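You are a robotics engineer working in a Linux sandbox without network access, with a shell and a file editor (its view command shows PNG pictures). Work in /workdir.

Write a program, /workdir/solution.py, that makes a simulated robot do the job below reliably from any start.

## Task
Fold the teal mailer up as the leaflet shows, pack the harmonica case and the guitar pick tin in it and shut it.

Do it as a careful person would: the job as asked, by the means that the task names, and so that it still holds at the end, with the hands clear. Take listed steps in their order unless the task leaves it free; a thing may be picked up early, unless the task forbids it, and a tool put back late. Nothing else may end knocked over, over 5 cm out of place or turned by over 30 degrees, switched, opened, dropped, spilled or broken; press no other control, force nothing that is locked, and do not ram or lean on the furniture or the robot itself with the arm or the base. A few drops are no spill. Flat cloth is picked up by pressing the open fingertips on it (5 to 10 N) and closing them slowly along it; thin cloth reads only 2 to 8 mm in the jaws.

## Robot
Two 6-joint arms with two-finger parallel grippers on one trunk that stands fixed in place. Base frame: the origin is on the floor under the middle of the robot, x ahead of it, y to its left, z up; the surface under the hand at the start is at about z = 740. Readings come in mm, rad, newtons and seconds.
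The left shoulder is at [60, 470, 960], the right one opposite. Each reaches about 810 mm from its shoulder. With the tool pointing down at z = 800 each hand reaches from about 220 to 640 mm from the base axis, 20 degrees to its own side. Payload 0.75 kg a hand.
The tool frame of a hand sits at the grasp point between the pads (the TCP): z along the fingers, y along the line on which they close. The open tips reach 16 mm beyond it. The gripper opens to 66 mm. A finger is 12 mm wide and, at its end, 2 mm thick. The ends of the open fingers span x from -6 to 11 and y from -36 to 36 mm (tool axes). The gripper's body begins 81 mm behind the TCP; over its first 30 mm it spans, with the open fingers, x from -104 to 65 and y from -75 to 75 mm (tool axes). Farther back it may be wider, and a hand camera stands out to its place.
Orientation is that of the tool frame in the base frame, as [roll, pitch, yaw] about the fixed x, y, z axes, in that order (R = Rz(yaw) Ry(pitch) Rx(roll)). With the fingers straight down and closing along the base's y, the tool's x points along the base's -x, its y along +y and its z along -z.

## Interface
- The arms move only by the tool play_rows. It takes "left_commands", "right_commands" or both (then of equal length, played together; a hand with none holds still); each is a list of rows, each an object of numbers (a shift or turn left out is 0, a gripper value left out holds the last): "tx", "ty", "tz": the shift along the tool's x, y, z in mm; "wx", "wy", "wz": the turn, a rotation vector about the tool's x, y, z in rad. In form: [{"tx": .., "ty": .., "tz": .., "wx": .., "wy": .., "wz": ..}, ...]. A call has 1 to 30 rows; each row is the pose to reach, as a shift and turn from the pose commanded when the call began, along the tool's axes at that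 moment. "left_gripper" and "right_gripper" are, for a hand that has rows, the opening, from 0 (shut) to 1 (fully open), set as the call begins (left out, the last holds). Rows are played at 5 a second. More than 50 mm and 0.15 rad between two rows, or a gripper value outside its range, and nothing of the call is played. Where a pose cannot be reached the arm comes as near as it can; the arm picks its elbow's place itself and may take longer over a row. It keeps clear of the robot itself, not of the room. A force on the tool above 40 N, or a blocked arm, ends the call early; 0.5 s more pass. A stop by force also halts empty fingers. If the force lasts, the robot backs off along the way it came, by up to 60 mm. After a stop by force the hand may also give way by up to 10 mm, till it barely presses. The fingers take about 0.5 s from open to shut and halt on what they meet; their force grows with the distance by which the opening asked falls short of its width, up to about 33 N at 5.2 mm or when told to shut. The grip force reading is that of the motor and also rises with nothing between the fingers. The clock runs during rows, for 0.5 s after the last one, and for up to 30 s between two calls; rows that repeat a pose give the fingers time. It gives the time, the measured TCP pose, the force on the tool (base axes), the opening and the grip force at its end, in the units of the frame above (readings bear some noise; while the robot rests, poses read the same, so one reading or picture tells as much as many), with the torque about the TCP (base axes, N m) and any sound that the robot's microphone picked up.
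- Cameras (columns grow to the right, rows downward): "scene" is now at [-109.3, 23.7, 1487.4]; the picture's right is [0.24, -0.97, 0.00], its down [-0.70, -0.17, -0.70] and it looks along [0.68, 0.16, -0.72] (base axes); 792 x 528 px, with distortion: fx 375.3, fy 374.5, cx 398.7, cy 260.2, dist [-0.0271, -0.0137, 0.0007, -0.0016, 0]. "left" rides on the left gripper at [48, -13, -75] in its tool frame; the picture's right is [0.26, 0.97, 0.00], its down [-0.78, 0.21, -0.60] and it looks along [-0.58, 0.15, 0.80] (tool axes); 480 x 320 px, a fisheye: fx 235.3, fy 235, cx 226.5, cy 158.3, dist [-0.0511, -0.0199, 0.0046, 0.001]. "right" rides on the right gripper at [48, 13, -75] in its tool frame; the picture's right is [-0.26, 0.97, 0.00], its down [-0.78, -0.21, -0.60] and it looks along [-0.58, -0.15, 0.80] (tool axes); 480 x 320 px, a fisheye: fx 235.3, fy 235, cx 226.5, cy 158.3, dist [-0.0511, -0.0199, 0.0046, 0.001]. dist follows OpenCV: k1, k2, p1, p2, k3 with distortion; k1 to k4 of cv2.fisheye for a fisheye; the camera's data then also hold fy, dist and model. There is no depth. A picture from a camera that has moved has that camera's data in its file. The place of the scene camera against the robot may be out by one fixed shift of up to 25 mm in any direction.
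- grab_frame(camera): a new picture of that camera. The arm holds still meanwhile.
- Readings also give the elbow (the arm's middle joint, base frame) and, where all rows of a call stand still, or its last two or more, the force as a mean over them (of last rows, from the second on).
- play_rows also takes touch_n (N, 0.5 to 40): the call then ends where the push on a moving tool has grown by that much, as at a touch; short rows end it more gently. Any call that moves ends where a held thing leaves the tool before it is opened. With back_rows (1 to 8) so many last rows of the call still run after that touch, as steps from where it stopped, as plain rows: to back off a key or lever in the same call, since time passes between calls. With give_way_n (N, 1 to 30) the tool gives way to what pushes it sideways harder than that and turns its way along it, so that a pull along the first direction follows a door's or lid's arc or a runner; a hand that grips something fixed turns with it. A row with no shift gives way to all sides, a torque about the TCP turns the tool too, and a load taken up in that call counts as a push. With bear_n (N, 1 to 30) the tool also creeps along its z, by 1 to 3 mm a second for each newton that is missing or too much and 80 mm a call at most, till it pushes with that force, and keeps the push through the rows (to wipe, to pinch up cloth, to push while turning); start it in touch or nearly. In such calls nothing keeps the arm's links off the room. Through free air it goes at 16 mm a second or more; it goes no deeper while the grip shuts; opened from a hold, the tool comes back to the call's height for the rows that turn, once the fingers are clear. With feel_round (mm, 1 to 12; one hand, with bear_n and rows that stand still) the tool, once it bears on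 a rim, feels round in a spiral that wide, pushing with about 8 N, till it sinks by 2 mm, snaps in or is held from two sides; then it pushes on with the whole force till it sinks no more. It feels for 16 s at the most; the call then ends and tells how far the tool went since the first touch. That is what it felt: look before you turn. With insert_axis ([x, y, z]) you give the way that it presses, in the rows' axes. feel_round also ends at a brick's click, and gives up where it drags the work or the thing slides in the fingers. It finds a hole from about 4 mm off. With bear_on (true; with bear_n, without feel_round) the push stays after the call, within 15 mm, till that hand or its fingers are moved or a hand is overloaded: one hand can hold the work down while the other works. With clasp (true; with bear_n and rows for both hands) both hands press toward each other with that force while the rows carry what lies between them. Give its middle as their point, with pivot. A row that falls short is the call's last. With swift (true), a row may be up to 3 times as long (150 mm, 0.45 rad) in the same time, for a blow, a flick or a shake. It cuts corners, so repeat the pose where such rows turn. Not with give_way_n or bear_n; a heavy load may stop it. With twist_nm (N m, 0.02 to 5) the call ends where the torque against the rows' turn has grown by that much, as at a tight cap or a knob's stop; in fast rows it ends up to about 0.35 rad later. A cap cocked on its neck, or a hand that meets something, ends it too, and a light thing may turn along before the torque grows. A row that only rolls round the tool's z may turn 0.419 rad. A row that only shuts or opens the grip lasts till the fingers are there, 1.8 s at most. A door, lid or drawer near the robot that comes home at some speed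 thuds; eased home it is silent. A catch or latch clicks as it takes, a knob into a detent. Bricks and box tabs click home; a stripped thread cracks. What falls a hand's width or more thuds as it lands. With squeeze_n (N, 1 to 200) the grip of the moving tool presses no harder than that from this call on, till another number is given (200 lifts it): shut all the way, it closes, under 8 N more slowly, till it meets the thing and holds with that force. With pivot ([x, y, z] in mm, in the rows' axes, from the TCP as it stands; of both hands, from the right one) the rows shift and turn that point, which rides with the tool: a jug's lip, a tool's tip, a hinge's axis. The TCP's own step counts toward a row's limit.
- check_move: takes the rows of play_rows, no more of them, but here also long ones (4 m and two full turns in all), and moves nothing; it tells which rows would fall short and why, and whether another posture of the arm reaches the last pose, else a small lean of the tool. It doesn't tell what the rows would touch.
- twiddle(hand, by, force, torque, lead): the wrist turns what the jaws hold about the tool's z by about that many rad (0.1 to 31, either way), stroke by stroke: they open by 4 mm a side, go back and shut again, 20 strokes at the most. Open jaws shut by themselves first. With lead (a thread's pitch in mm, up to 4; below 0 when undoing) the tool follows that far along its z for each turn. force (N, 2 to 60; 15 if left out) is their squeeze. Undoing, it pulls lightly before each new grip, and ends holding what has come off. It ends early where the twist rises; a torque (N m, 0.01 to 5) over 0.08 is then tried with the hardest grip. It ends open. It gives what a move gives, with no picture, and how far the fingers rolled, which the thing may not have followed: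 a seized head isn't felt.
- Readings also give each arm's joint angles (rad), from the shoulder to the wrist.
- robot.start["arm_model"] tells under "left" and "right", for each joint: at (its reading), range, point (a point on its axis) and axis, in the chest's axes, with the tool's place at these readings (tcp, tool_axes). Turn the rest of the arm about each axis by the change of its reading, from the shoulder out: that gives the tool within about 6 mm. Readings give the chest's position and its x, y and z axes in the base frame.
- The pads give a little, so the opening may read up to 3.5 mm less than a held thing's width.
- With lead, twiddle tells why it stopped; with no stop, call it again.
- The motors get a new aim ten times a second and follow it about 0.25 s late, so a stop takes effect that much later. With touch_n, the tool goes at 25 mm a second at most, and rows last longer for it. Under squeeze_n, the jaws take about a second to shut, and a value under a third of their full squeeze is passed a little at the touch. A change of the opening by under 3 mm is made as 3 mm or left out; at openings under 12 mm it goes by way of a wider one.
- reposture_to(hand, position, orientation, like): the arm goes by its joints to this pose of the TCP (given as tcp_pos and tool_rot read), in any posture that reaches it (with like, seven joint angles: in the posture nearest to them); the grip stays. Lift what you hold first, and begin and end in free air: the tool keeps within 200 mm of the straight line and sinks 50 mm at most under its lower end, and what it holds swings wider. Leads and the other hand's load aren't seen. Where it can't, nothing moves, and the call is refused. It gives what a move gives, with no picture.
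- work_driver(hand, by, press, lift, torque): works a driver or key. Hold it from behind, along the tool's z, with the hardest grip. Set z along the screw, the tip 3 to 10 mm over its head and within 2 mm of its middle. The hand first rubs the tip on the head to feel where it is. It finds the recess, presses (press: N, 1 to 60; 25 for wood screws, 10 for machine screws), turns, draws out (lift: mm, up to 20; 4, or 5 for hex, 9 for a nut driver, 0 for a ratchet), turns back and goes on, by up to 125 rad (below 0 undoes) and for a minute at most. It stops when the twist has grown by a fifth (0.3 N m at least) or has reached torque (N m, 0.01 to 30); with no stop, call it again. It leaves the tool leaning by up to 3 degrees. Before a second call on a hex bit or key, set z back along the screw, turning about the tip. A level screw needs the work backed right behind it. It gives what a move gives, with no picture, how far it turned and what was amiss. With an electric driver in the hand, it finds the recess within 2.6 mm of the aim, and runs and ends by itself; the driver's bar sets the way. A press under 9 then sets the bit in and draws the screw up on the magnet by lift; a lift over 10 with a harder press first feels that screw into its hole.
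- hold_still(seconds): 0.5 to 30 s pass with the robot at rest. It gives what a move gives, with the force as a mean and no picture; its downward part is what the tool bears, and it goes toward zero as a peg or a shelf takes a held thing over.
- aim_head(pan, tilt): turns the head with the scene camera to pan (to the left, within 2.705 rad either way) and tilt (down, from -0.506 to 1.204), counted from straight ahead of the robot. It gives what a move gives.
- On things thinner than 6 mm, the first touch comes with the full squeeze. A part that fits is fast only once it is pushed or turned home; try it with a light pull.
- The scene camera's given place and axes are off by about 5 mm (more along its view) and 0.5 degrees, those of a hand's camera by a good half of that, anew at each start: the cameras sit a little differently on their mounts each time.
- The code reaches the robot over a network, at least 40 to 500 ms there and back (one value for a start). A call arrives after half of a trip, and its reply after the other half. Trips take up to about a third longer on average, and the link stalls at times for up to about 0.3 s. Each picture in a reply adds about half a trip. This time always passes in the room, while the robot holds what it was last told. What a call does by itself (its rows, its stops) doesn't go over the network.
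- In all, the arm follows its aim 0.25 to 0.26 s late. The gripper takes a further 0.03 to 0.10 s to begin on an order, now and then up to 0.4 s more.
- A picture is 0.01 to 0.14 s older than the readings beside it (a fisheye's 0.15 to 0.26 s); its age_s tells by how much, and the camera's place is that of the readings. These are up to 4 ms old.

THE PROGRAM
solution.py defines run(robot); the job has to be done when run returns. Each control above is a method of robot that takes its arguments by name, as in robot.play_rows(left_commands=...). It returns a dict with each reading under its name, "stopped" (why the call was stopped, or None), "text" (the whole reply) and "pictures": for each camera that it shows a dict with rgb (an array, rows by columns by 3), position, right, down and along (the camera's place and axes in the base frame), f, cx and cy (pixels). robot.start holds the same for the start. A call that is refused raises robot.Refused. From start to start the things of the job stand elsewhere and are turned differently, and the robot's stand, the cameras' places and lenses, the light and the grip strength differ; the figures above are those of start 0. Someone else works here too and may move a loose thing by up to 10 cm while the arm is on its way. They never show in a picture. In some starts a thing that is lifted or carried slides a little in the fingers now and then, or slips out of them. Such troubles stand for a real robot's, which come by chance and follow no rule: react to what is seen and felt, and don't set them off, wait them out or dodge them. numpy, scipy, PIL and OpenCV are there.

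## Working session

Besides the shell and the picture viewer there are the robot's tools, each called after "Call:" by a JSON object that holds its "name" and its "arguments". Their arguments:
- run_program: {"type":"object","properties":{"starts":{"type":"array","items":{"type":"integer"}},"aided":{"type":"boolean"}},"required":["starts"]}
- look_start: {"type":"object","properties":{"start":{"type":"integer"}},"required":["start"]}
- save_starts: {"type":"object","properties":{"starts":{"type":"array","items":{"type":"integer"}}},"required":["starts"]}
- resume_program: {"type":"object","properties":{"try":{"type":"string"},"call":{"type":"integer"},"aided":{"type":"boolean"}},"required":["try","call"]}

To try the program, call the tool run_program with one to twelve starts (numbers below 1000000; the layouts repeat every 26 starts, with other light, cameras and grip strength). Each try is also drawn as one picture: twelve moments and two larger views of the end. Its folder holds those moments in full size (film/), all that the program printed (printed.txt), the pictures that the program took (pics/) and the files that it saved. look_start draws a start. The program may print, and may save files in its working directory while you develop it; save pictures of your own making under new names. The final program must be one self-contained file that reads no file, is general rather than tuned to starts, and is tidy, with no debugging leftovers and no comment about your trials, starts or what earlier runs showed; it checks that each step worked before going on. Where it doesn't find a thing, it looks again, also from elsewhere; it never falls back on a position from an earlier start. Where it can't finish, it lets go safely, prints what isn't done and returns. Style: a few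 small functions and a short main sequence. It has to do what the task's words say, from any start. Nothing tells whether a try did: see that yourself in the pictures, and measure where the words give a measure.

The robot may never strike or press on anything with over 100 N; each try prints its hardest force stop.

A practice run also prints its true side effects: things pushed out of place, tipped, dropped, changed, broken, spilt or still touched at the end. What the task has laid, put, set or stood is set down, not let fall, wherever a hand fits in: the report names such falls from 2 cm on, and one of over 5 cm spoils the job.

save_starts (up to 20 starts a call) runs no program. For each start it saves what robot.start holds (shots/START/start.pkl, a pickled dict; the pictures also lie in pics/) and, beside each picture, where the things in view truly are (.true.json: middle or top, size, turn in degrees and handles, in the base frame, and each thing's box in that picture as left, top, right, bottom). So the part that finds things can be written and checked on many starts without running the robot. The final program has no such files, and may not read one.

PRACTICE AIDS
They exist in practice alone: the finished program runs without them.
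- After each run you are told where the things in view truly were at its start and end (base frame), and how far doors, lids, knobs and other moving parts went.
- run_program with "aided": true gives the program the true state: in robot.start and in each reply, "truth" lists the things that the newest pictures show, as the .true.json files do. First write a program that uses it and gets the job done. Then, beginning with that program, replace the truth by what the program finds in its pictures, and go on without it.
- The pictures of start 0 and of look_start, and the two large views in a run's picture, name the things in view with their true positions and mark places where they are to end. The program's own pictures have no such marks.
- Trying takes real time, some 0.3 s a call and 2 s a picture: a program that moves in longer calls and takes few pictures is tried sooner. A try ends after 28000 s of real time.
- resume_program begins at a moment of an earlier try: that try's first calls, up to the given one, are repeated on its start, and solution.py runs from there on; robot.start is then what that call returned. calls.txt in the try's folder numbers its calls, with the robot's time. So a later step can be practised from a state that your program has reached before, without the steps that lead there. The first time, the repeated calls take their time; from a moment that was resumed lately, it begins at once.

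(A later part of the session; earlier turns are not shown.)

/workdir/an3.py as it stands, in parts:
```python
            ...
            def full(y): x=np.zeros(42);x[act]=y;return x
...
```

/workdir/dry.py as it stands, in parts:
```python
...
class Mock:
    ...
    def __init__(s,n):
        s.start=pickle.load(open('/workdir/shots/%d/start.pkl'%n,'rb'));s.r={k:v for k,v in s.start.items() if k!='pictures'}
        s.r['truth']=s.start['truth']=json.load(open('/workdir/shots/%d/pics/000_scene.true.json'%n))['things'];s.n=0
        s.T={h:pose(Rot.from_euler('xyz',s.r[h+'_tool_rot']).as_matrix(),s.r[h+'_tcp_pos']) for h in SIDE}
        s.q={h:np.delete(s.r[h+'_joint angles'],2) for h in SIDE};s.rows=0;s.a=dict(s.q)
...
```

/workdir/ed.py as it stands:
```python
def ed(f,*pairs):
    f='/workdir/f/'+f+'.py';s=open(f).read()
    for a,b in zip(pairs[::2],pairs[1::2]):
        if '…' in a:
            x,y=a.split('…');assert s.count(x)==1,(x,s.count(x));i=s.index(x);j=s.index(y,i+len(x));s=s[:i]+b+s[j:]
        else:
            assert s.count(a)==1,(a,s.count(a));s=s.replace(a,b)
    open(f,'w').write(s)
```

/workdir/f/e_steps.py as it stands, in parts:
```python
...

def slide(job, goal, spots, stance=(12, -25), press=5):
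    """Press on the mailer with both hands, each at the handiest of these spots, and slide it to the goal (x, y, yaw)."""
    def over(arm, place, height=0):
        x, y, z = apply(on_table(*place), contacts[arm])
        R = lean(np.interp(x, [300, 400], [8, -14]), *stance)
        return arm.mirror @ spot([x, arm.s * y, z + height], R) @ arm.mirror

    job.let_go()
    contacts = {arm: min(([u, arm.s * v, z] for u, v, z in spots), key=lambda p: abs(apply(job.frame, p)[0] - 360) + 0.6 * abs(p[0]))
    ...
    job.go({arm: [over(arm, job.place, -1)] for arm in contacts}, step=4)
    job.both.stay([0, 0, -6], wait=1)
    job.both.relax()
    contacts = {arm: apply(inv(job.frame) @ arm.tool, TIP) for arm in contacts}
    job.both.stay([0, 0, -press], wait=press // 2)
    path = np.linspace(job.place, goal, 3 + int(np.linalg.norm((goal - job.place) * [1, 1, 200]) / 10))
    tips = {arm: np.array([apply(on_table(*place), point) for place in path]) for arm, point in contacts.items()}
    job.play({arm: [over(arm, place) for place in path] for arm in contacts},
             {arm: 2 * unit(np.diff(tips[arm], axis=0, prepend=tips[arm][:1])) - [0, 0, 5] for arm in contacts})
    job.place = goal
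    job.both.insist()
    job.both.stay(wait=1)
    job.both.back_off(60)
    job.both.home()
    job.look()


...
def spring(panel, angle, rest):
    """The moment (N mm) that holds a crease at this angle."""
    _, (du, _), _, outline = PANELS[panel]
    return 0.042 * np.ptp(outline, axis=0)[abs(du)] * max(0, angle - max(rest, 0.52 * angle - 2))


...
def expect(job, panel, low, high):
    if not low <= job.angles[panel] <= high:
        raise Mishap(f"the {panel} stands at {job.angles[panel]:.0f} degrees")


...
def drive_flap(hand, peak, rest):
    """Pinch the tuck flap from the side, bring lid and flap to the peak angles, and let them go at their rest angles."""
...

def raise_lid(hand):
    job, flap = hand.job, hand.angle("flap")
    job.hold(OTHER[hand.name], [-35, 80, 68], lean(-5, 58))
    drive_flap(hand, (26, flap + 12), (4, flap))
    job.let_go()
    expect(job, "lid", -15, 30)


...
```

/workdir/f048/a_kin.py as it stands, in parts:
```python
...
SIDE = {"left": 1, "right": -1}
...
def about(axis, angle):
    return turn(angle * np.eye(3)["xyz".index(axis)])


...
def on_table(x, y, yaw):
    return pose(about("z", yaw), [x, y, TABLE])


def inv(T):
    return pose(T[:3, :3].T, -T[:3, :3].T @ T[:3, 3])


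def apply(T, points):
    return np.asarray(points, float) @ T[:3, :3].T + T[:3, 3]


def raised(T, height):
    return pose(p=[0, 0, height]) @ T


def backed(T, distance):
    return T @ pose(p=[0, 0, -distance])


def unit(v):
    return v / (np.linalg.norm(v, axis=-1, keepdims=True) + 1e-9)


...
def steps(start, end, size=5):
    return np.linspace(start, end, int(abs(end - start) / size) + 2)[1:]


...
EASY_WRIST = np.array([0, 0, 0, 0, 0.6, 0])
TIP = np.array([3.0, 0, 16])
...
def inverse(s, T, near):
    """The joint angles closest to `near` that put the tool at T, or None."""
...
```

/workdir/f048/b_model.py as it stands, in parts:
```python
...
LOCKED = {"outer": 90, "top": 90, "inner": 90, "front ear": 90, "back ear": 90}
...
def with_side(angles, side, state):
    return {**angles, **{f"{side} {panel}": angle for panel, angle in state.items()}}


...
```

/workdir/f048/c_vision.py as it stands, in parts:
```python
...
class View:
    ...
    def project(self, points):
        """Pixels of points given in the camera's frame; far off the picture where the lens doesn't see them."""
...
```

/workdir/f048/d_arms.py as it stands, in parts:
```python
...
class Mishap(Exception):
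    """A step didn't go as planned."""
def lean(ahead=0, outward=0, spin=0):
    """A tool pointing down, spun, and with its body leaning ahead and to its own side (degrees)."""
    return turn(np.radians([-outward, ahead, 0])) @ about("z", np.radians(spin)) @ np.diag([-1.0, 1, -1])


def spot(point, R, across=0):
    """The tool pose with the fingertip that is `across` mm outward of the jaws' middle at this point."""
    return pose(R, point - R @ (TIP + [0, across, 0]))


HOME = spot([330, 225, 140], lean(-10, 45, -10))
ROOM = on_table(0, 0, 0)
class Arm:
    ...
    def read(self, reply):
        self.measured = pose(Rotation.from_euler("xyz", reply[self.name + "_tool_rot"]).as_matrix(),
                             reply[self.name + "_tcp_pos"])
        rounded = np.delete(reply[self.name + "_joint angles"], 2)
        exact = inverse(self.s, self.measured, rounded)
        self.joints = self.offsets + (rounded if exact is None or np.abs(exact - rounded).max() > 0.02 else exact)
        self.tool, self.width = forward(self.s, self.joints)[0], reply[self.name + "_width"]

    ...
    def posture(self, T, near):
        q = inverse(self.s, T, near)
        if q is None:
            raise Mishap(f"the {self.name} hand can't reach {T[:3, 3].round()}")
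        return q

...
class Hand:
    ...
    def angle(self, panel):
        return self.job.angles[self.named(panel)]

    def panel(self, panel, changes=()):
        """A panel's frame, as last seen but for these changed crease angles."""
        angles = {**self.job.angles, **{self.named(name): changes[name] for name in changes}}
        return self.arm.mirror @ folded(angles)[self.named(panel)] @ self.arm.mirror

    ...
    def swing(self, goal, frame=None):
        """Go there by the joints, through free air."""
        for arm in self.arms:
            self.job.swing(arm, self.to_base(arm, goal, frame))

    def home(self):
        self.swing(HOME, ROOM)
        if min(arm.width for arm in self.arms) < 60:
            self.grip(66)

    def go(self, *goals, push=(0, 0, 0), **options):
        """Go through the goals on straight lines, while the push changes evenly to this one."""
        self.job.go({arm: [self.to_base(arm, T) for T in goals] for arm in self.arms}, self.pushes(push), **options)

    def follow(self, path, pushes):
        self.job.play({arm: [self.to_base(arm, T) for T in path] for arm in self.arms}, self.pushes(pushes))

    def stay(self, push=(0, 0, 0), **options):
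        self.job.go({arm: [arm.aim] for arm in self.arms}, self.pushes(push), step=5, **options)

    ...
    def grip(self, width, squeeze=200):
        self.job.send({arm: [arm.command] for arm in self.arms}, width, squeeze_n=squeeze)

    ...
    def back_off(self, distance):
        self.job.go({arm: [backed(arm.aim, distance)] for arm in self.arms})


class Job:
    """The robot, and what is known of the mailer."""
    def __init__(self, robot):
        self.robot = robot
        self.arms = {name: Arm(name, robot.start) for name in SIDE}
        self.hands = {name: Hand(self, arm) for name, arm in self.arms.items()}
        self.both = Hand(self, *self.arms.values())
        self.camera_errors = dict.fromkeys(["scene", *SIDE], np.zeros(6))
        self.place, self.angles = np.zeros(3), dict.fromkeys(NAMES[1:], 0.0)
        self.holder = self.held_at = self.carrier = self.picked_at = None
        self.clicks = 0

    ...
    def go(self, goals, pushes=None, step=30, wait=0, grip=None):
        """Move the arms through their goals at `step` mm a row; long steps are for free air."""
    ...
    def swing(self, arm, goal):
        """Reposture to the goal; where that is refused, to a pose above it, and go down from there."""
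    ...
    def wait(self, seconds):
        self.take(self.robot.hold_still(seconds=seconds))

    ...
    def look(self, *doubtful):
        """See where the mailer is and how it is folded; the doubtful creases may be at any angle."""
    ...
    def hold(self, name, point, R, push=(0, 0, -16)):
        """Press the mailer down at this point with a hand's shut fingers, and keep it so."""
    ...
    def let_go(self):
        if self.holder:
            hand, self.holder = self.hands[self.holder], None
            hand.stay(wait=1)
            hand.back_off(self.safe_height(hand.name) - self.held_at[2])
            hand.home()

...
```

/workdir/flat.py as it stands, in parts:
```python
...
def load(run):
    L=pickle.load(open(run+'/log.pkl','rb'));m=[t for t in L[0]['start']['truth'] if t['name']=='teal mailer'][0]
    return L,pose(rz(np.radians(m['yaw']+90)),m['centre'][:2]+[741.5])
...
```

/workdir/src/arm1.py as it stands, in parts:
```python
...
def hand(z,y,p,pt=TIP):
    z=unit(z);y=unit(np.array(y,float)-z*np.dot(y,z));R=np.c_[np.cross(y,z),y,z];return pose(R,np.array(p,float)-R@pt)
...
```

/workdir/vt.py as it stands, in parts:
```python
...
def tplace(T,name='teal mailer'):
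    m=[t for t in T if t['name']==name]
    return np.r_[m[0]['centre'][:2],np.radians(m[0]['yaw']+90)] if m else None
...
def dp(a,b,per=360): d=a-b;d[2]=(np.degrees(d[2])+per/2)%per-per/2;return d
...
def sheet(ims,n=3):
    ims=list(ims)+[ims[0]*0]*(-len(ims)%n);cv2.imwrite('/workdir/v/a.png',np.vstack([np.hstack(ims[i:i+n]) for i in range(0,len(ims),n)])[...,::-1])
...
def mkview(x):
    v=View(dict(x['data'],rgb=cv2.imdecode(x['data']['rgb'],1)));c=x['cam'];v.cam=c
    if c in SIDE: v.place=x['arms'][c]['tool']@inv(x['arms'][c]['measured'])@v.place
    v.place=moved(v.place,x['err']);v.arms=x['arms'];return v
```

```bash
cd /workdir && cat > sim2.py <<'E'
import numpy as np
np.set_printoptions(suppress=True,precision=0,linewidth=200)
D=np.pi/180;H=54+66.5j;LL=104.4
A=lambda a:1j*np.exp(1j*a*D)      # panel direction ; inward normal = 1j*A
dot=lambda a,b:(a*np.conj(b)).real;cross=lambda a,b:(np.conj(a)*b).imag
flap_pt=lambda l,f,e:H+LL*A(l)+(e-1.5j)*A(l+f)
lid_pt=lambda l,r:H+(r-1.5j)*A(l)
def sim(plan,l0=43,N=300,right=True,seed=0,rest=(15,30),mf=(130,220)):
    R=np.random.default_rng(seed);U=lambda a,b:R.uniform(a,b,N);G=lambda s:R.normal(0,s,N)
    mt,mu,Mf,lr,wf,W=U(.28,.5),U(.4,.7),U(*mf),U(*rest),U(40,120),U(1.3,2.2);ku,kz=U(.17,.3),U(1.2,3)
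    err=G(2.8)+1j*G(2);l=l0+G(1.5);fr=U(52,60);f=fr.copy();b=np.zeros(N);rows=plan(l0,56)
    cmd=lambda r:r[0]+r[3].real/.22+1j*r[3].imag/1.5
    h=cmd(rows[0])+err;w=rows[0][2];g=lid_pt(l,76);gn=1j*A(l)*np.maximum(0,6.5*(l-lr)-wf)/76;gc=g+gn.real/.22+1j*gn.imag/1.5
    S=np.zeros((3,N));bad=np.zeros(N,int);fmax=f.copy();lmin=l.copy();entry=np.full(N,np.nan);out=[]
    for r0,r1 in zip(rows,rows[1:]):
        n=260
        for k in range(n):
            t=(k+1)/n;c=cmd(r0)*(1-t)+cmd(r1)*t+err;y=np.exp(1j*D*(r0[1]*(1-t)+r1[1]*t));w+=np.clip(r1[2]-w,-.05,.05)
            Hh=H+b;C=Hh+LL*A(l);Q=np.zeros((3,N));Fh=0;Fz=W.copy();Fg=0;cur=[]
            for i,(P,O,d,hi) in enumerate(((h-w/2*y,C,A(l+f),58.6),(h+w/2*y,Hh,A(l),LL),(g,Hh,A(l),LL))):
                e=dot(P-O,d);pen=dot(P-O,1j*d)+1.5;Nn=6*np.maximum(pen,0)*(bad==0)*(i<2 or right)
                if i==0:
                    bad=np.where((bad==0)&(pen>0)&(e>hi)&(f<110)&np.isnan(entry),1,bad);Nn=Nn*(e>0)*(e<hi+8)
                if k==0 and r0 is rows[0]: S[i]=e
                S[i]=e-np.clip(e-S[i],-mu*Nn/4,mu*Nn/4);F=(4*(e-S[i])+1j*Nn)*d;cur.append(e)
                Q[0]+=F.real;Fz-=F.imag;Q[1]+=cross(P-Hh,F)
                if i==0: Q[2]+=cross(P-C,F)
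                if i<2: Fh=Fh-F
                else: Fg=-F
            T=C+58.6*A(l+f);new=np.isnan(entry)&(T.imag<66.5);entry[new]=(T.real-b)[new]+51
            Fw=6*np.maximum(0,b-51-T.real)*(entry>0);Q[1]+=cross(T-Hh,Fw*(1+.4j));Q[2]+=cross(T-C,Fw)
            fr=np.maximum(fr,f-Mf/6);lr=np.maximum(lr,l-33);Q[2]-=6*(f-fr);Q[1]-=6.5*(l-lr)
            dz=lambda q,m:q-np.clip(q,-m,m)
            b=b+.03*dz(Q[0],mt*np.maximum(Fz,0));l=l+.03*dz(Q[1],wf)/110**2/D;f=f+.03*Q[2]/50**2/D
            h=h+.03*(Fh+ku*(c-h).real+1j*kz*(c-h).imag)+.04*(Fh.real+ku*(c-h).real);g=g+.05*(Fg+.22*(gc-g).real+1.5j*(gc-g).imag)
            fmax=np.maximum(fmax,f);lmin=np.minimum(lmin,l)
        if len(r1)>4: out.append('   %-6s'%r1[4]+' '.join('%s%s'%(k,np.percentile(v,[2,50,98])) for k,v in dict(l=l,f=f,b=b,e=cur[0],r=cur[1],lag=(r1[0]+err-h).real).items()))
    return '%s l0=%d ok %.0f%% slip %.0f%% entry%s fmax%s lmin%s'%(plan.__name__,l0,100*((bad==0)&(entry>0)&(lmin>33)).mean(),100*(bad==1).mean(),np.nanpercentile(entry,[1,10,50,98]),np.percentile(fmax,[2,50,98]),np.percentile(lmin,[1,50])),out
st=lambda a,b,s:np.linspace(a,b,int(abs(b-a)/s)+2)[1:]
def onflap(l,f,w,tau,F,e=40): return [flap_pt(l,f,e)+w/2*np.exp(1j*D*tau),tau,w,F+0j]
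def tag(rows,t): rows[-1]=rows[-1][:4];rows.append(rows[-1]+[t])
E
cat > s1.py <<'E'
from sim2 import *
def mk(w=46,tau=20,e=40,l1=48,f1=118,F1=2.5-4.5j,F2=1-3.5j,w0=None):
    def wipe(l0,f0):
        R=[onflap(l0,f0-15,w0 or w,tau,0,e),onflap(l0,f0,w0 or w,tau,0,e)]
        for f in st(f0,88,5): R.append(onflap(l0,f,w0 or w,tau,1j*A(l0+f)*min(4,(f-f0)*.15),e))
        tag(R,'88')
        for t in st(0,1,.15): R.append(onflap(l0+(l1-l0)*t,88+(f1-88)*t,w,tau,4j*A(l0+88)*(1-t)+F1*t,e))
        tag(R,'118')
        for t in st(0,1,.12): R.append(onflap(l1+(64-l1)*t,f1,w,tau+14*t,F1+(F2-F1)*min(1,3*t),e))
        tag(R,'64');return R
    return wipe
if __name__=='__main__':
  for k in(dict(w0=66),dict(),dict(w0=66,tau=10,w=44)):
    for l0 in(38,46):
        s,o=sim(mk(**k),l0);print(k,s,*o,sep='\n')
E
time python3 s1.py
```

```text
{'w0': 66}
wipe l0=38 ok 17% slip 0% entry[-33. -30. -23.  10.] fmax[ 78.  88. 117.] lmin[35. 38.]
   88    l[37. 40. 44.] f[74. 82. 89.] b[ 0.  3. 11.] e[32. 40. 46.] r[84. 88. 92.] lag[-3. -0.  3.]
   118   l[46. 57. 61.] f[ 70.  82. 116.] b[ 0. 20. 34.] e[33. 37. 44.] r[65. 83. 89.] lag[-5.  1.  9.]
   64    l[61. 70. 73.] f[ 67.  79. 115.] b[ 0. 21. 34.] e[35. 37. 44.] r[66. 86. 92.] lag[-3.  1.  8.]
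{'w0': 66}
wipe l0=46 ok 11% slip 0% entry[-32. -30. -24.   8.] fmax[ 77.  87. 115.] lmin[42. 46.]
   88    l[44. 48. 52.] f[75. 82. 90.] b[ 0.  3. 10.] e[32. 40. 46.] r[75. 79. 84.] lag[-4. -1.  3.]
   118   l[48. 57. 61.] f[ 71.  80. 114.] b[ 2. 21. 32.] e[32. 36. 41.] r[67. 83. 89.] lag[-3.  1.  9.]
   64    l[62. 70. 73.] f[ 67.  77. 113.] b[ 2. 22. 33.] e[33. 37. 43.] r[67. 86. 92.] lag[-3.  1.  8.]
{}
wipe l0=38 ok 18% slip 0% entry[-33. -30. -23.  10.] fmax[ 76.  87. 117.] lmin[35. 38.]
   88    l[38. 41. 44.] f[74. 81. 88.] b[ 0.  3. 11.] e[32. 40. 43.] r[91. 95. 99.] lag[-3.  0.  4.]
   118   l[46. 57. 61.] f[ 69.  82. 116.] b[ 0. 20. 34.] e[33. 37. 44.] r[65. 83. 89.] lag[-5.  1.  9.]
   64    l[61. 70. 73.] f[ 66.  78. 115.] b[ 0. 21. 34.] e[35. 37. 44.] r[65. 86. 92.] lag[-3.  1.  8.]
{}
wipe l0=46 ok 8% slip 0% entry[-33. -31. -26.   7.] fmax[ 73.  82. 114.] lmin[42. 46.]
   88    l[45. 49. 52.] f[72. 80. 89.] b[-0.  3. 11.] e[32. 40. 41.] r[85. 90. 94.] lag[-4. -0.  4.]
   118   l[48. 58. 61.] f[ 66.  78. 114.] b[ 2. 23. 33.] e[32. 37. 41.] r[68. 84. 90.] lag[-3.  1.  9.]
   64    l[62. 71. 74.] f[ 67.  75. 112.] b[ 2. 24. 34.] e[33. 37. 43.] r[68. 87. 92.] lag[-3.  1.  8.]
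{'w0': 66, 'tau': 10, 'w': 44}
wipe l0=38 ok 6% slip 0% entry[-35. -33. -27.   7.] fmax[ 78.  87. 113.] lmin[35. 38.]
   88    l[37. 40. 44.] f[74. 82. 89.] b[ 0.  3. 11.] e[32. 40. 46.] r[73. 77. 81.] lag[-3. -0.  3.]
   118   l[51. 61. 65.] f[ 65.  76. 113.] b[ 1. 17. 31.] e[26. 28. 34.] r[63. 78. 83.] lag[-4.  3. 13.]
   64    l[67. 74. 77.] f[ 64.  74. 111.] b[ 1. 18. 31.] e[27. 29. 34.] r[63. 79. 84.] lag[-4.  2. 12.]
{'w0': 66, 'tau': 10, 'w': 44}
wipe l0=46 ok 1% slip 0% entry[-33. -30. -23.  -2.] fmax[ 78.  89. 105.] lmin[42. 46.]
   88    l[44. 48. 52.] f[75. 82. 90.] b[ 0.  3. 10.] e[32. 40. 46.] r[66. 70. 74.] lag[-4. -1.  3.]
   118   l[54. 60. 64.] f[ 69.  81. 104.] b[ 2. 15. 30.] e[26. 28. 32.] r[67. 76. 81.] lag[-4.  3. 12.]
   64    l[69. 73. 77.] f[ 65.  79. 102.] b[ 2. 16. 30.] e[27. 29. 32.] r[68. 77. 84.] lag[-2.  3. 12.]
real	0m9.248s
user	0m9.311s
sys	0m0.023s
```

```bash
cd /workdir && python3 - <<'E'
s=open('sim2.py').read()
s=s.replace("err=G(2.8)","kf,kl,Ml=U(3,5.5),U(4,7),U(150,230);tip=np.zeros(N)\n    err=G(2.8)")
s=s.replace("fr=U(52,60);","fr=U(52,60);lr=lr if right else l.copy();wf=wf if right else U(5,25);")
s=s.replace("fr=np.maximum(fr,f-Mf/6);lr=np.maximum(lr,l-33);Q[2]-=6*(f-fr);Q[1]-=6.5*(l-lr)","Mh=Q[1]-66*Q[0];tip=np.maximum(tip,np.maximum(-Mh-40*W,Mh-108*(Fz-W)-68*W)*(k==n-1));fr=np.maximum(fr,f-Mf/kf);lr=np.maximum(lr,l-Ml/kl);Q[2]-=kf*(f-fr);Q[1]-=kl*(l-lr)")
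s=s.replace("&(lmin>33)","&(lmin>33*right)").replace("lmin%s'","lmin%s tip%s'").replace("np.percentile(lmin,[1,50]))","np.percentile(lmin,[1,50]),np.percentile(tip,[50,90,99]))")
open('sim2.py','w').write(s)
E
cat > s2.py <<'E'
from sim2 import *
def mk(w=44,t0=-5,t1=34,e=40,dl=8,f1=120,F1=1.5-4.5j,F2=1.5-3j,fm=100):
    def wipe(l0,f0):
        R=[onflap(l0,f0-15,66,t0,0,e),onflap(l0,f0,66,t0,0,e)];l1=l0+dl
        for t in st(0,1,.11): l,f=l0+dl*t,f0+(fm-f0)*t;R.append(onflap(l,f,66,t0,1j*A(l+f)*4*t,e))
        tag(R,'mid');Fm=R[-1][3]
        for t in st(0,1,.25): R.append(onflap(l1,fm+(f1-fm)*t,w,t0,Fm*(1-t)+F1*t,e))
        tag(R,'wedge')
        for t in st(0,1,.07): R.append(onflap(l1+(64-l1)*t,f1,w,t0+(t1-t0)*t,F1+(F2-F1)*t,e))
        tag(R,'64');return R
    return wipe
if __name__=='__main__':
  for k in(dict(),dict(t0=5,w=42),dict(t0=10,w=40,f1=125,t1=40)):
    for l0 in(6,20):
        s,o=sim(mk(**k),l0,right=False);print(k,s,*o,sep='\n')
E
time python3 s2.py
```

```text
{}
wipe l0=6 ok 71% slip 0% entry[-23.  -7.   5.  18.] fmax[ 92. 116. 127.] lmin[3. 6.] tip[21. 61. 85.]
   mid   l[12. 16. 22.] f[ 89.  97. 103.] b[0. 0. 8.] e[34. 39. 45.] r[73. 77. 82.] lag[-2.  2.  8.]
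   wedge l[13. 18. 30.] f[ 90. 114. 124.] b[ 0.  2. 23.] e[34. 39. 43.] r[68. 72. 79.] lag[-1.  3. 10.]
   64    l[59. 65. 72.] f[ 80. 108. 123.] b[ 0.  3. 27.] e[34. 39. 46.] r[61. 71. 85.] lag[-3.  2.  7.]
{}
wipe l0=20 ok 7% slip 0% entry[-34. -30. -22.   8.] fmax[ 80.  95. 116.] lmin[17. 20.] tip[-0. 42. 83.]
   mid   l[27. 32. 38.] f[ 78.  89. 101.] b[ 1. 10. 21.] e[33. 39. 45.] r[60. 66. 70.] lag[-6. -2.  3.]
   wedge l[31. 41. 49.] f[ 71.  91. 112.] b[ 1. 13. 30.] e[26. 30. 37.] r[64. 72. 79.] lag[ 0.  5. 13.]
   64    l[65. 73. 77.] f[ 65.  77. 111.] b[ 5. 22. 33.] e[27. 31. 39.] r[68. 85. 89.] lag[-3.  0.  4.]
{'t0': 5, 'w': 42}
wipe l0=6 ok 52% slip 0% entry[-26. -16.   1.  17.] fmax[ 92. 115. 127.] lmin[3. 6.] tip[21. 63. 88.]
   mid   l[12. 16. 22.] f[ 89.  97. 103.] b[0. 0. 8.] e[34. 39. 45.] r[84. 88. 93.] lag[-2.  2.  8.]
   wedge l[13. 18. 31.] f[ 89. 113. 124.] b[ 0.  3. 26.] e[34. 39. 42.] r[76. 80. 87.] lag[-1.  3. 10.]
   64    l[61. 68. 73.] f[ 72. 104. 121.] b[ 0.  6. 28.] e[32. 35. 42.] r[64. 74. 88.] lag[-2.  3.  9.]
{'t0': 5, 'w': 42}
wipe l0=20 ok 7% slip 0% entry[-33. -29. -17.   4.] fmax[ 80.  92. 112.] lmin[17. 20.] tip[-0. 40. 69.]
   mid   l[27. 32. 38.] f[ 78.  89. 101.] b[ 1. 10. 21.] e[33. 39. 45.] r[70. 75. 80.] lag[-6. -2.  3.]
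   wedge l[31. 41. 47.] f[ 72.  89. 111.] b[ 2. 17. 34.] e[31. 33. 39.] r[72. 81. 87.] lag[-0.  4. 12.]
   64    l[65. 71. 75.] f[ 66.  86. 108.] b[ 3. 19. 34.] e[32. 33. 37.] r[72. 83. 92.] lag[-4.  1.  7.]
{'t0': 10, 'w': 40, 'f1': 125, 't1': 40}
wipe l0=6 ok 64% slip 0% entry[-27. -12.   5.  22.] fmax[ 93. 119. 131.] lmin[3. 6.] tip[ 40.  92. 127.]
   mid   l[12. 16. 22.] f[ 89.  97. 103.] b[0. 0. 8.] e[34. 39. 45.] r[90. 94. 99.] lag[-2.  2.  8.]
   wedge l[13. 19. 32.] f[ 90. 117. 128.] b[ 0.  4. 29.] e[34. 39. 41.] r[77. 81. 90.] lag[-0.  4. 11.]
   64    l[60. 66. 73.] f[ 75. 107. 125.] b[ 0.  7. 32.] e[33. 37. 45.] r[66. 77. 93.] lag[-3.  3.  9.]
{'t0': 10, 'w': 40, 'f1': 125, 't1': 40}
wipe l0=20 ok 12% slip 0% entry[-33. -29. -17.   8.] fmax[ 80.  92. 116.] lmin[17. 20.] tip[-0. 38. 64.]
   mid   l[27. 32. 38.] f[ 78.  89. 101.] b[ 1. 10. 21.] e[33. 39. 45.] r[75. 80. 85.] lag[-6. -2.  3.]
   wedge l[32. 42. 48.] f[ 73.  89. 114.] b[ 3. 21. 37.] e[31. 33. 39.] r[74. 85. 91.] lag[-0.  5. 13.]
   64    l[64. 71. 75.] f[ 66.  81. 113.] b[ 4. 25. 39.] e[32. 34. 38.] r[74. 90. 97.] lag[-4.  0.  6.]
real	0m11.979s
user	0m12.049s
sys	0m0.016s
```

```bash
cd /workdir && python3 - <<'E'
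s=open('sim2.py').read()
s=s.replace("rest=(15,30),mf=(130,220))","rest=(15,30),mf=(130,220),held=False)")
s=s.replace("f=fr.copy();b=","f=fr.copy()\n    if held: W=W+16;wf=U(30,100);lr=l-wf/kl\n    b=")
s=s.replace("(lmin>33*right)","(lmin>33*(right or held))")
open('sim2.py','w').write(s)
E
cat > s3.py <<'E'
from sim2 import *
def mk(w=46,t0=20,t1=34,e=40,dl=2,lm=48,f1=120,F1=4-2j,F2=2.5-3.5j,fm=100,w0=66):
    def wipe(l0,f0):
        R=[onflap(l0,f0-15,w0,t0,0,e),onflap(l0,f0,w0,t0,0,e)];l1=min(lm,l0+dl)
        for t in st(0,1,.11): l,f=l0+(l1-l0)*t,f0+(fm-f0)*t;R.append(onflap(l,f,w0,t0,1j*A(l+f)*4*t,e))
        tag(R,'mid');Fm=R[-1][3]
        for t in st(0,1,.25): R.append(onflap(l1,fm+(f1-fm)*t,w0,t0,Fm*(1-t)+F1*t,e))
        tag(R,'wedge')
        for t in st(0,1,.12): R.append(onflap(l1+(64-l1)*t,f1,w,t0+(t1-t0)*t,F1+(F2-F1)*min(1,2*t),e))
        tag(R,'64');return R
    return wipe
if __name__=='__main__':
  for k in(dict(),dict(f1=124,w=44,dl=5)):
    for l0 in(37,46,54):
        s,o=sim(mk(**k),l0,right=False,held=True);print(k,s,*o,sep='\n')
E
time python3 s3.py
```

```text
{}
wipe l0=37 ok 90% slip 0% entry[ 2.  5. 13. 21.] fmax[112. 122. 131.] lmin[34. 37.] tip[-0.  0.  0.]
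   mid   l[36. 40. 45.] f[ 89.  97. 106.] b[0. 0. 0.] e[31. 39. 46.] r[73. 77. 82.] lag[-3.  1.  7.]
   wedge l[35. 39. 45.] f[108. 119. 129.] b[0. 0. 0.] e[32. 40. 47.] r[59. 64. 71.] lag[-7. -0.  9.]
   64    l[54. 60. 67.] f[105. 117. 129.] b[0. 0. 0.] e[38. 45. 54.] r[54. 64. 72.] lag[-7.  1. 11.]
{}
wipe l0=46 ok 99% slip 0% entry[ 0.  4. 12. 21.] fmax[108. 120. 129.] lmin[43. 46.] tip[-0.  0.  0.]
   mid   l[45. 49. 53.] f[ 88.  97. 106.] b[0. 0. 0.] e[32. 40. 47.] r[63. 68. 73.] lag[-4.  1.  8.]
   wedge l[45. 49. 53.] f[105. 118. 128.] b[0. 0. 0.] e[32. 40. 47.] r[49. 55. 62.] lag[-6.  1. 11.]
   64    l[56. 62. 69.] f[104. 117. 126.] b[0. 0. 0.] e[34. 44. 50.] r[57. 63. 72.] lag[-7.  1. 13.]
{}
wipe l0=54 ok 87% slip 0% entry[-9. -2.  8. 19.] fmax[ 99. 116. 128.] lmin[48. 52.] tip[-0.  0.  0.]
   mid   l[49. 52. 56.] f[ 80.  90. 102.] b[0. 0. 0.] e[28. 35. 42.] r[64. 70. 74.] lag[-1.  4. 11.]
   wedge l[48. 52. 56.] f[ 96. 113. 127.] b[0. 0. 2.] e[28. 36. 42.] r[49. 56. 64.] lag[-3.  4. 14.]
   64    l[58. 65. 71.] f[ 94. 111. 125.] b[0. 0. 2.] e[29. 40. 49.] r[57. 67. 76.] lag[-4.  5. 15.]
{'f1': 124, 'w': 44, 'dl': 5}
wipe l0=37 ok 92% slip 0% entry[ 6.  8. 17. 24.] fmax[115. 125. 134.] lmin[34. 37.] tip[-0.  0.  0.]
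   mid   l[39. 43. 47.] f[ 90.  98. 107.] b[0. 0. 0.] e[32. 40. 47.] r[70. 74. 79.] lag[-5.  0.  7.]
   wedge l[38. 42. 47.] f[111. 122. 133.] b[0. 0. 0.] e[33. 40. 47.] r[53. 59. 65.] lag[-7.  0. 11.]
   64    l[54. 60. 67.] f[109. 121. 131.] b[0. 0. 0.] e[38. 45. 53.] r[54. 62. 70.] lag[-7.  1. 10.]
{'f1': 124, 'w': 44, 'dl': 5}
wipe l0=46 ok 99% slip 0% entry[ 4.  9. 16. 24.] fmax[112. 123. 132.] lmin[43. 46.] tip[-0.  0.  0.]
   mid   l[45. 49. 53.] f[ 88.  97. 106.] b[0. 0. 0.] e[32. 40. 47.] r[63. 68. 73.] lag[-4.  1.  8.]
   wedge l[44. 49. 53.] f[108. 121. 132.] b[0. 0. 0.] e[32. 40. 47.] r[47. 53. 60.] lag[-6.  1. 12.]
   64    l[56. 61. 68.] f[107. 121. 129.] b[0. 0. 0.] e[34. 45. 50.] r[55. 62. 71.] lag[-7.  0. 14.]
{'f1': 124, 'w': 44, 'dl': 5}
wipe l0=54 ok 94% slip 0% entry[-6.  2. 12. 23.] fmax[102. 119. 132.] lmin[48. 52.] tip[-0.  0.  0.]
   mid   l[49. 52. 56.] f[ 80.  90. 102.] b[0. 0. 0.] e[28. 35. 42.] r[64. 70. 74.] lag[-1.  4. 11.]
   wedge l[48. 52. 56.] f[ 99. 117. 131.] b[0. 0. 3.] e[28. 36. 42.] r[47. 54. 62.] lag[-3.  5. 15.]
   64    l[59. 64. 71.] f[ 99. 116. 128.] b[0. 0. 3.] e[29. 41. 49.] r[56. 65. 75.] lag[-4.  4. 16.]
real	0m9.988s
user	0m10.055s
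sys	0m0.024s
```

```bash
cd /workdir && cat > t18.py <<'E'
from vt import *
for r in sorted(glob.glob('runs/%s*'%sys.argv[1])):
  L=pickle.load(open(r+'/log.pkl','rb'));on=False;tp=None;seq=[]
  for i,e in enumerate(L):
    if e['kind']=='pic' and e['truth'] and e['cam']=='scene' and e['step'].startswith(('raise the lid','tuck the flap')):
        p=tplace(e['truth'])
        if p is None: continue
        a=e['arms']['right'];t=apply(inv(on_table(*p))@a['tool'],TIP)*[1,-1,1];tilt=[x for x in e['truth'] if x['name']=='teal mailer'][0]['tilt']
        if a['push'][2]<-10: on=True;seq.append(t)
        elif on and t[2]>80: on=False;print(r[9:],e['step'][:9],seq[0],seq[-1],'tilt',tilt,'w',a['width']);seq=[]
E
python3 t18.py 049; python3 - <<'E'
import sys;sys.path.insert(0,'/workdir')
from vt import *
L=pickle.load(open('/workdir/runs/049_start4/log.pkl','rb'));ims=[]
for i,e in enumerate(L):
    if e['kind']=='pic' and e['cam']=='scene' and 1013<e['t']<1019.6:
        v=mkview(e);z=6;im=cv2.resize(v.lens['rgb'],None,fx=z,fy=z,interpolation=cv2.INTER_CUBIC)
        c=v.project(apply(inv(v.place)@e['arms']['right']['tool'],TIP))*z;x,y=(c-[170,150]).astype(int);ims.append(im[y:y+300,x:x+340].copy())
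sheet(ims,4)
E
```

```text
start1 tuck the  [-34.7  77.1  68.1] [-34.6  76.8  67.9] tilt 0 w 0.0
start1 tuck the  [-20.1  78.7  68.4] [-20.9  77.5  67.8] tilt 0 w 0.0
start1 tuck the  [-24.1  79.5  68.5] [-23.1  79.7  68.4] tilt 8 w 0.0
start17 tuck the  [-36.5  81.4  67.5] [-36.9  80.6  67.5] tilt 0 w 0.0
start17 tuck the  [-21.3  82.4  67.9] [-21.   82.2  67.7] tilt 0 w 0.0
start17 tuck the  [-21.3  84.   68.2] [-21.   84.   67.9] tilt 6 w 0.0
start2 tuck the  [-32.6  79.3  67.6] [-33.1  79.5  67.7] tilt 0 w 0.0
start2 tuck the  [-18.5  81.5  67.7] [-19.3  81.1  67.6] tilt 0 w 0.0
start2 tuck the  [-17.6  83.3  68.2] [-16.5  82.7  68. ] tilt 7 w 0.0
start21 tuck the  [-37.8  77.7  67.6] [-37.7  78.5  67.6] tilt 0 w 0.0
start21 tuck the  [-21.9  80.8  67.9] [-21.3  83.9  68.1] tilt 8 w 0.0
start3 tuck the  [-24.9  74.1  68. ] [-25.3  74.3  68. ] tilt 0 w 0.0
start3 tuck the  [-8.7 76.5 68.1] [-8.6 76.3 67.9] tilt 0 w 0.0
start3 tuck the  [-10.2  76.8  68. ] [-11.   76.9  67.9] tilt 0 w 0.0
start4 tuck the  [-30.2  77.   69. ] [-29.8  76.7  68.7] tilt 0 w 0.0
start4 tuck the  [-13.1  81.1  69.3] [-12.2  80.7  69.2] tilt 8 w 0.0
start6 tuck the  [-37.4  78.5  67.2] [-35.8  79.2  67.4] tilt 0 w 0.0
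start6 tuck the  [-20.6  82.2  68.4] [-20.2  81.7  67.9] tilt 7 w 0.0
start8 tuck the  [-38.7  79.1  67. ] [-37.8  78.9  66.9] tilt 0 w 0.0
start8 tuck the  [-24.1  80.4  67.2] [-24.2  80.1  66.7] tilt 0 w 0.0
start8 tuck the  [-24.5  81.2  67.4] [-24.1  81.5  67.2] tilt 8 w 0.0
```

View /workdir/v/a.png

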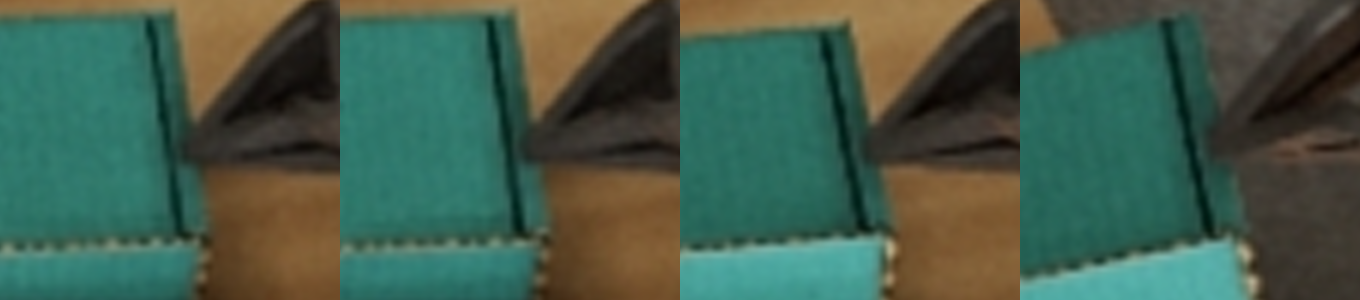

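```bash
cd /workdir
cat > t19.py <<'E'
from vt import *
for r in sorted(sum((glob.glob('runs/%s*'%a) for a in sys.argv[1:]),[])):
  L=pickle.load(open(r+'/log.pkl','rb'));o=[];last=None;sl=None
  for i,e in enumerate(L):
    if e['kind']=='move' and e['where'].startswith('slide:'):
        if sl is None: sl=[e['place'],None,[]]
        if sl[1] is None or not np.allclose(sl[1],e['place']): sl[2]=[apply(inv(on_table(*e['place']))@a['tool'],TIP).round()[0] for a in e['arms'].values()]
        sl[1]=e['place']
    if e['kind']=='look' and sl:
        f=lambda v:','.join('%.0f'%x for x in v)
        o.append('%s %s>%s'%(e['step'].split()[2][:2]+''.join('.e'[int(abs(u)>50)] for u in sl[2]),f(dp(sl[0],sl[1])),f(dp(e['place'],sl[1]))));sl=None
  print(r[5:8],r[14:],' | '.join(o))
E
python3 t19.py 047 048 049
```

```text
047 0 ba.. -43,15,1>-9,3,-0 | ba.. -18,4,1>-2,3,0
047 13 ba.. -30,-47,13>-5,-6,3 | ba.. -59,-5,4>-10,-0,2
047 2 ba.e -62,-108,-43>-2,-3,-5 | ba.. -2,-3,-5>-1,2,0 | ba.. -43,3,2>-3,0,0
047 20 ba.. -37,-16,3>-4,0,2
047 7 ba.e 7,10,32>9,1,11 | ba.. 9,1,11>9,-2,5 | ba.. 9,-2,5>3,0,1 | ba.. -44,-0,-0>-4,1,-0
047 9 ba.e 3,8,-28>1,8,-5 | ba.. 1,8,-5>1,1,-1 | ba.. -61,2,0>-8,-0,-0 | ri.. -3,1,-7>1,-1,-2
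048 1 baee -67,13,-17>-4,6,-3 | ba.. -92,9,-1>-5,3,1
048 11 ba.e 10,72,36>31,9,18 | ba.e 31,9,18>30,2,14 | ba.e 30,2,14>18,2,9 | ba.e 18,2,9>6,-2,2 | si.. 29,8,0>-1,0,1
048 13 ba.. -30,-47,13>-7,-9,3 | ba.. -62,-7,5>-9,-2,1 | si.. 17,3,-2>-4,-0,-1
048 16 baee -13,4,42>4,-8,8 | ba.. 4,-8,8>-0,0,0 | ba.. -17,1,2>-0,-1,1 | si.. 31,1,-3>-3,2,-1
048 2 ba.e -64,-109,-43>-3,-4,-6 | ba.. -3,-4,-6>-1,1,-0 | ba.. -41,2,-0>-3,-0,-0 | fr.. 16,8,-12>2,-1,-2 | si.. 25,1,-3>-3,1,-1
048 22 ba.e -18,-126,-29>5,-9,-4 | ba.. -58,-10,-5>-7,-2,-2 | si.. 6,-4,-5>0,-1,-2
048 4 
048 5 ba.. -20,0,5>1,-3,1 | ba.. -51,-0,2>-2,1,0 | si.. 32,6,-5>-3,0,-1
049 1 baee -68,13,-17>-5,7,-3 | ba.. -93,10,-2>-8,3,-0 | si.. 26,8,-5>-2,1,-1
049 17 baee -55,-93,-50>1,-0,-4 | ba.. 1,-0,-4>3,1,-1 | si.. 17,5,-2>-3,1,-1
049 2 ba.e -63,-108,-43>-1,-4,-6 | ba.. -1,-4,-6>0,1,-0 | ba.. 9,-4,-13>7,3,-3 | ba.. -34,3,-2>-2,1,-1 | si.. 20,4,-4>-3,-1,1
049 21 ba.. -48,100,25>3,5,6 | ba.. 3,5,6>2,-1,1 | le.. 15,1,-6>4,-0,-2 | si.. 31,3,-4>-3,1,-1
049 3 ba.. -26,15,16>-1,-1,3 | ba.. -51,1,4>-5,-2,1 | si.. 25,2,1>-2,-1,-0
049 4 ba.. -45,139,4>1,14,1 | si.. 38,26,-3>-4,0,1
049 6 ba.e 14,88,41>40,16,23 | ba.e 40,16,23>40,7,19 | ba.e 40,7,19>27,4,13 | ba.e 27,4,13>25,0,11 | ba.e 25,0,11>7,-1,4 | si.. 38,-1,1>-4,0,-1
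049 8 baee -8,-14,-44>8,7,-10 | ba.. 8,7,-10>3,2,-2 | ba.. -33,3,-2>-2,3,-0 | si.. 36,17,-1>-3,-0,0
```

```bash
cd /workdir && rm -rf f049 && cp -r f f049 && python3 - <<'E'
from ed import ed
s=open('f/e_steps.py').read();i=s.index('def raise_lid(hand):')
s=s[:i]+'''def hold_by_wall(job, u):
    """Hold the mailer down with the flank of the right fingers on the side wall."""
    job.hold("right", [u, 80, 69], lean(-5, 70))


def raise_lid(hand):
    job, lid, flap = hand.job, hand.angle("lid"), hand.angle("flap")
    if not -15 <= lid <= 28:
        hold_by_wall(job, -35)
        drive_flap(hand, (26, flap + 12) if lid < 0 else (-8, flap), (4, flap))
        job.let_go()
    expect(job, "lid", -15, 28)


def tuck_wings(job):
    """With one finger of each hand pressing a wing in and the other behind the lid, lower the lid until the wings are inside."""
    def at(lid, wing, width):
        point = apply(hands.panel("wing", {"lid": lid, "wing": wing}), [195, 108, 0])
        return spot(point, hands.panel("lid", {"lid": lid})[:3, :3] @ lean(0, 115, 180), width / 2)

    def push(lid, wing):
        return (hands.panel("wing", {"lid": lid, "wing": wing})[:3, 2] * spring("left wing", wing, rest) / 31
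                + hands.panel("lid", {"lid": lid})[:3, 2] * (1 + spring("lid", lid, start) / 148) * (lid > start))

    hands = job.both
    job.look()
    start, rest = job.angles["lid"], min(job.angles["left wing"], job.angles["right wing"], 68)
    hands.grip(52)
    hands.swing(backed(at(start, rest - 15, 52), 45))
    hands.go(at(start, rest - 15, 52), step=20)
    wings, lids = steps(rest - 15, 103, 7), steps(start, 57, 4)
    hands.follow([at(start, wing, 52) for wing in wings], [push(start, wing) for wing in wings])
    hands.go(at(start, 103, 36), push=push(start, 103), step=4, grip=36)
    hands.follow([at(lid, 103, 36) for lid in lids], [push(lid, 103) for lid in lids])
    job.angles.update({"lid": 45, "left wing": 88, "right wing": 88})


def set_lid_ajar(job):
    """Let the wings go and bend the lid on, so far that it springs back only to half shut and keeps them inside."""
    def at(lid, width=66):
        return hands.panel("lid", {"lid": lid}) @ spot([197, 58, 0], lean(0, 132, 180), -width / 2)

    def push(lid):
        return 1.4 * hands.panel("lid", {"lid": lid})[:3, 2]

    hands, lids = job.both, steps(58, job.lid_bend, 3)
    for width in (36, 50, 66):
        hands.go(at(58, width), push=push(58), step=5, grip=width)
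    hands.follow(list(map(at, lids)), list(map(push, lids)))
    job.wait(6)
    hands.go(*map(at, steps(job.lid_bend, 40, 9)), step=5)
    hands.back_off(70)
    hands.home()
    job.look("lid")
    job.lid_bend += np.clip(45 - job.angles["lid"], -12, 8)
    expect(job, "lid", 34, 55)


def tuck_flap(hand):
    """Take the lid's front corner between the open fingers: one bends the flap in behind the front wall, one lowers the lid."""
    def on_flap(lid, flap, width):
        point = apply(hand.panel("flap", {"lid": lid, "flap": flap}), [263, -45, 0])
        return spot(point, tool(np.interp(lid, [50, 66], [20, 30])), -width / 2)

    def on_lid(lid, width=66):
        return spot(apply(hand.panel("lid", {"lid": lid}), [185, -45, 0]), tool(10), width / 2)

    def tool(tilt):
        return about("y", np.radians(-tilt)) @ lean(0, 22, -90)

    def push(lid, flap):
        return hand.panel("flap", {"lid": lid, "flap": flap})[:3, 2] * np.interp(flap, [rest, 100], [0, 4])

    job = hand.job
    hold_by_wall(job, -5)
    start, rest = job.angles["lid"], job.angles["flap"]
    level = min(start + 5, 48)
    path = np.linspace((start, rest - 7), (level, 124), 15)
    hand.swing(raised(backed(on_flap(start, rest - 15, 66), 20), 25))
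    hand.go(on_flap(start, rest - 15, 66), step=20)
    hand.follow([on_flap(*angles, 66) for angles in path], [push(*angles) for angles in path])
    hand.go(on_flap(level + 2, 124, 44), push=[3.2, 0, -2.7], step=6, grip=44)
    hand.follow([on_flap(lid, 123, 44) for lid in steps(level + 2, 66, 2)], [2.5, 0, -3.5])
    hand.go(on_lid(68, 44), push=[0, 0, -4], step=5)
    hand.go(on_lid(69), on_lid(75), push=[0, 0, -4], step=6, grip=66)
    job.let_go()
    hand.follow([on_lid(lid) for lid in steps(75, 90, 2)], [0, 0, -8])
    hand.stay([0, 0, -14], wait=5)
    job.angles.update({"lid": 91, "flap": 88})
    hand.stay(wait=1)
    hand.back_off(70)
    hand.home()
    job.look("lid", "flap")


def press_lid(hand):
    job, angles = hand.job, steps(hand.angle("lid") - 10, 90, 3)
    path = [spot(apply(hand.panel("lid", {"lid": a}), [200, 0, 0]), lean(-15, 12, -25)) for a in angles]
    hand.grip(0)
    hand.swing(raised(path[0], 30))
    hand.follow(path, [[0, 0, -min(7, k)] for k in range(len(path))])
    hand.stay([0, 0, -17], wait=10)
    job.angles.update({"lid": 91, "flap": 88})
    hand.stay(wait=1)
    hand.back_off(70)
    hand.home()
    job.look("lid")


def shut(hand):
    job = hand.job
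    if job.angles["lid"] + job.angles["flap"] < 165:
        raise_lid(hand)
        tuck_wings(job)
        set_lid_ajar(job)
        tuck_flap(hand)
        expect(job, "flap", 165 - job.angles["lid"], 125)
    if job.angles["lid"] < 88:
        press_lid(hand)
    expect(job, "lid", 86, 100)

'''
open('f/e_steps.py','w').write(s)
ed('e_steps','stance=(12, -25), press=5','stance=(12, -25), press=9','{arm: 2 * unit(np.diff(tips[arm], axis=0, prepend=tips[arm][:1])) - [0, 0, 5]','{arm: 2.7 * unit(np.diff(tips[arm], axis=0, prepend=tips[arm][:1])) - [0, 0, 9]')
ed('d_arms','self.clicks = 0','self.clicks, self.lid_bend = 0, 76')
ed('g_main','            ("raise the lid", raise_lid, left),…\n    while plan','            ("shut the lid", shut, left)]')
E
./build "TRACE=('shut',)" && PANELS=1 ONLY=shut python3 dry2.py 1
```

```text
   branch margin fold the back wall right 0.38 [ 2.  -0.3 -0.6]
   branch margin fold the left back ear left 0.86 [ 1.3  1.2 -2. ]
   branch margin fold the tuck flap left 0.91 [1.7 1.4 1.6]
   branch margin fold the left wing left 0.09 [ 1.8  1.4 -1.9]
   branch margin fold the right wing right 0.05 [-1.3 -1.4  1.2]
   branch margin shut the lid right 0.99 [ 2.   1.1 -1.3]
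The mailer is packed and shut.
== start 1 471 calls 5125 rows
   l cam/flap: tuck_flap:24(-1) tuck_flap:25(-1) tuck_flap:26(3) tuck_flap:27(3) tuck_flap:28(-1) tuck_flap:29(-1)
```

```bash
cd /workdir && cat > reach.py <<'E'
"reach.py 'expr' 'angles dict' : map of box places where the step is within reach"
import sys,numpy as np
g={'__name__':'x'};exec(''.join(open('f/%s.py'%f).read() for f in('a_kin','b_model','c_vision','d_arms','e_steps')),g);globals().update({k:v for k,v in g.items() if k!='__name__'})
class R:
    class Refused(Exception): pass
def mk(place,ang):
    j=Job.__new__(Job);r=R();r.start={}
    for n,s in SIDE.items():
        m=np.diag([1,s,1,1]);T=ROOM@m@HOME@m;q=inverse(s,T,EASY_WRIST)
        r.start.update({n+'_tool_rot':Rotation.from_matrix(T[:3,:3]).as_euler('xyz'),n+'_tcp_pos':T[:3,3],n+'_joint angles':np.insert(q,2,0),n+'_width':3})
    Job.__init__(j,r);j.place=place;j.angles=with_side(with_side({**j.angles,'front':89,'back':90},'left',LOCKED),'right',LOCKED);j.angles.update(ang);return j
M=[9,999]
def send(j,c,grip=None,**o):
    for arm,P in c.items():
        for T in P:
            q=inverse(arm.s,T,arm.joints)
            if q is None: raise Mishap('cmd')
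            M[0]=min(M[0],abs(q[4]));arm.joints=q
            B=apply(T,[(18,75,-85),(18,-75,-85),(-27,75,-85),(-27,-75,-85),(60,0,-80),(-104,0,-110)]);M[1]=min([M[1],*(max(p[0]-185,p[2]-833) for p in B)])
        arm.command=P[-1];arm.tool=arm.aim;arm.joints=arm.planned
def swing(j,arm,goal): arm.joints=arm.planned=arm.posture(goal,EASY_WRIST);arm.aim=arm.tool=arm.command=goal
Job.send=send;Job.swing=swing;Job.wait=Job.look=lambda *a:0;g['expect']=lambda *a:0;why=set()
for x in range(345,440,10):
    row=''
    for y in(-40,-20,0,20,40):
        for yaw in(-.15,-.07,0,.07,.15):
            job=mk(np.array([x,y,yaw]),eval(sys.argv[2]));left,right=job.hands.values();M[:]=9,999
            try: eval(sys.argv[1],g,dict(job=job,left=left,right=right));row+='p' if M[1]<8 else 's' if M[0]<.15 else '.'
            except Mishap as e:
                import traceback;f=[f for f in traceback.extract_tb(e.__traceback__)[1:] if f.name in g][-1];k=f.lineno-g[f.name].__code__.co_firstlineno;row+=chr(97+k%26).upper();why.add('%s=%s:%d %s'%(row[-1],f.name,k,str(e)[:9]))
        row+=' '
    print(x,row)
print(*sorted(why))
E
python3 reach.py 'tuck_wings(job),set_lid_ajar(job)' "{'lid':4,'flap':57,'left wing':62,'right wing':62}";python3 reach.py 'tuck_flap(left)' "{'lid':36,'flap':57}"; python3 reach.py 'tuck_flap(left)' "{'lid':54,'flap':57}"
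```

```text
345 ..... ..... ..... ..... ..... 
355 ..... ..... ..... ..... ..... 
365 ..... ..... ..... ..... ..... 
375 ..... ..... ..... ..... ..... 
385 ..... ..... ..... ..... ..... 
395 O.... ..... ..... ..... ....O 
405 O.... O.... O...O ....O ....O 
415 O...O O...O O...O O...O O...O 
425 OO..O O...O O...O O...O O..OO 
435 OO..O OO..O OO.OO O..OO O..OO 
O=tuck_wings:14 the left  O=tuck_wings:14 the right
345 ..... ..... ..... ..... ..... 
355 ..... ..... ..... ..... ..... 
365 ..... ..... ..... ..... ..... 
375 ..... ..... ..... ..... ..... 
385 ..... ..... ..... ..... ..... 
395 ..... ..... ..... ..... ..... 
405 ..... ..... ..... ..... ..... 
415 ..... ..... ..... ..... ..... 
425 ..... ..... ..... ..... ..... 
435 ..... ..... ..... ..... ..... 

345 ..... ..... ..... ..... ..... 
355 ..... ..... ..... ..... ..... 
365 ..... ..... ..... ..... ..... 
375 ..... ..... ..... ..... ..... 
385 ..... ..... ..... ..... ..... 
395 ..... ..... ..... ..... ..... 
405 ..... ..... ..... ..... ..... 
415 ..... ..... ..... ..... ..... 
425 ..... ..... ..... ..... ..... 
435 ..... ..... ..... ..... ..... 
```

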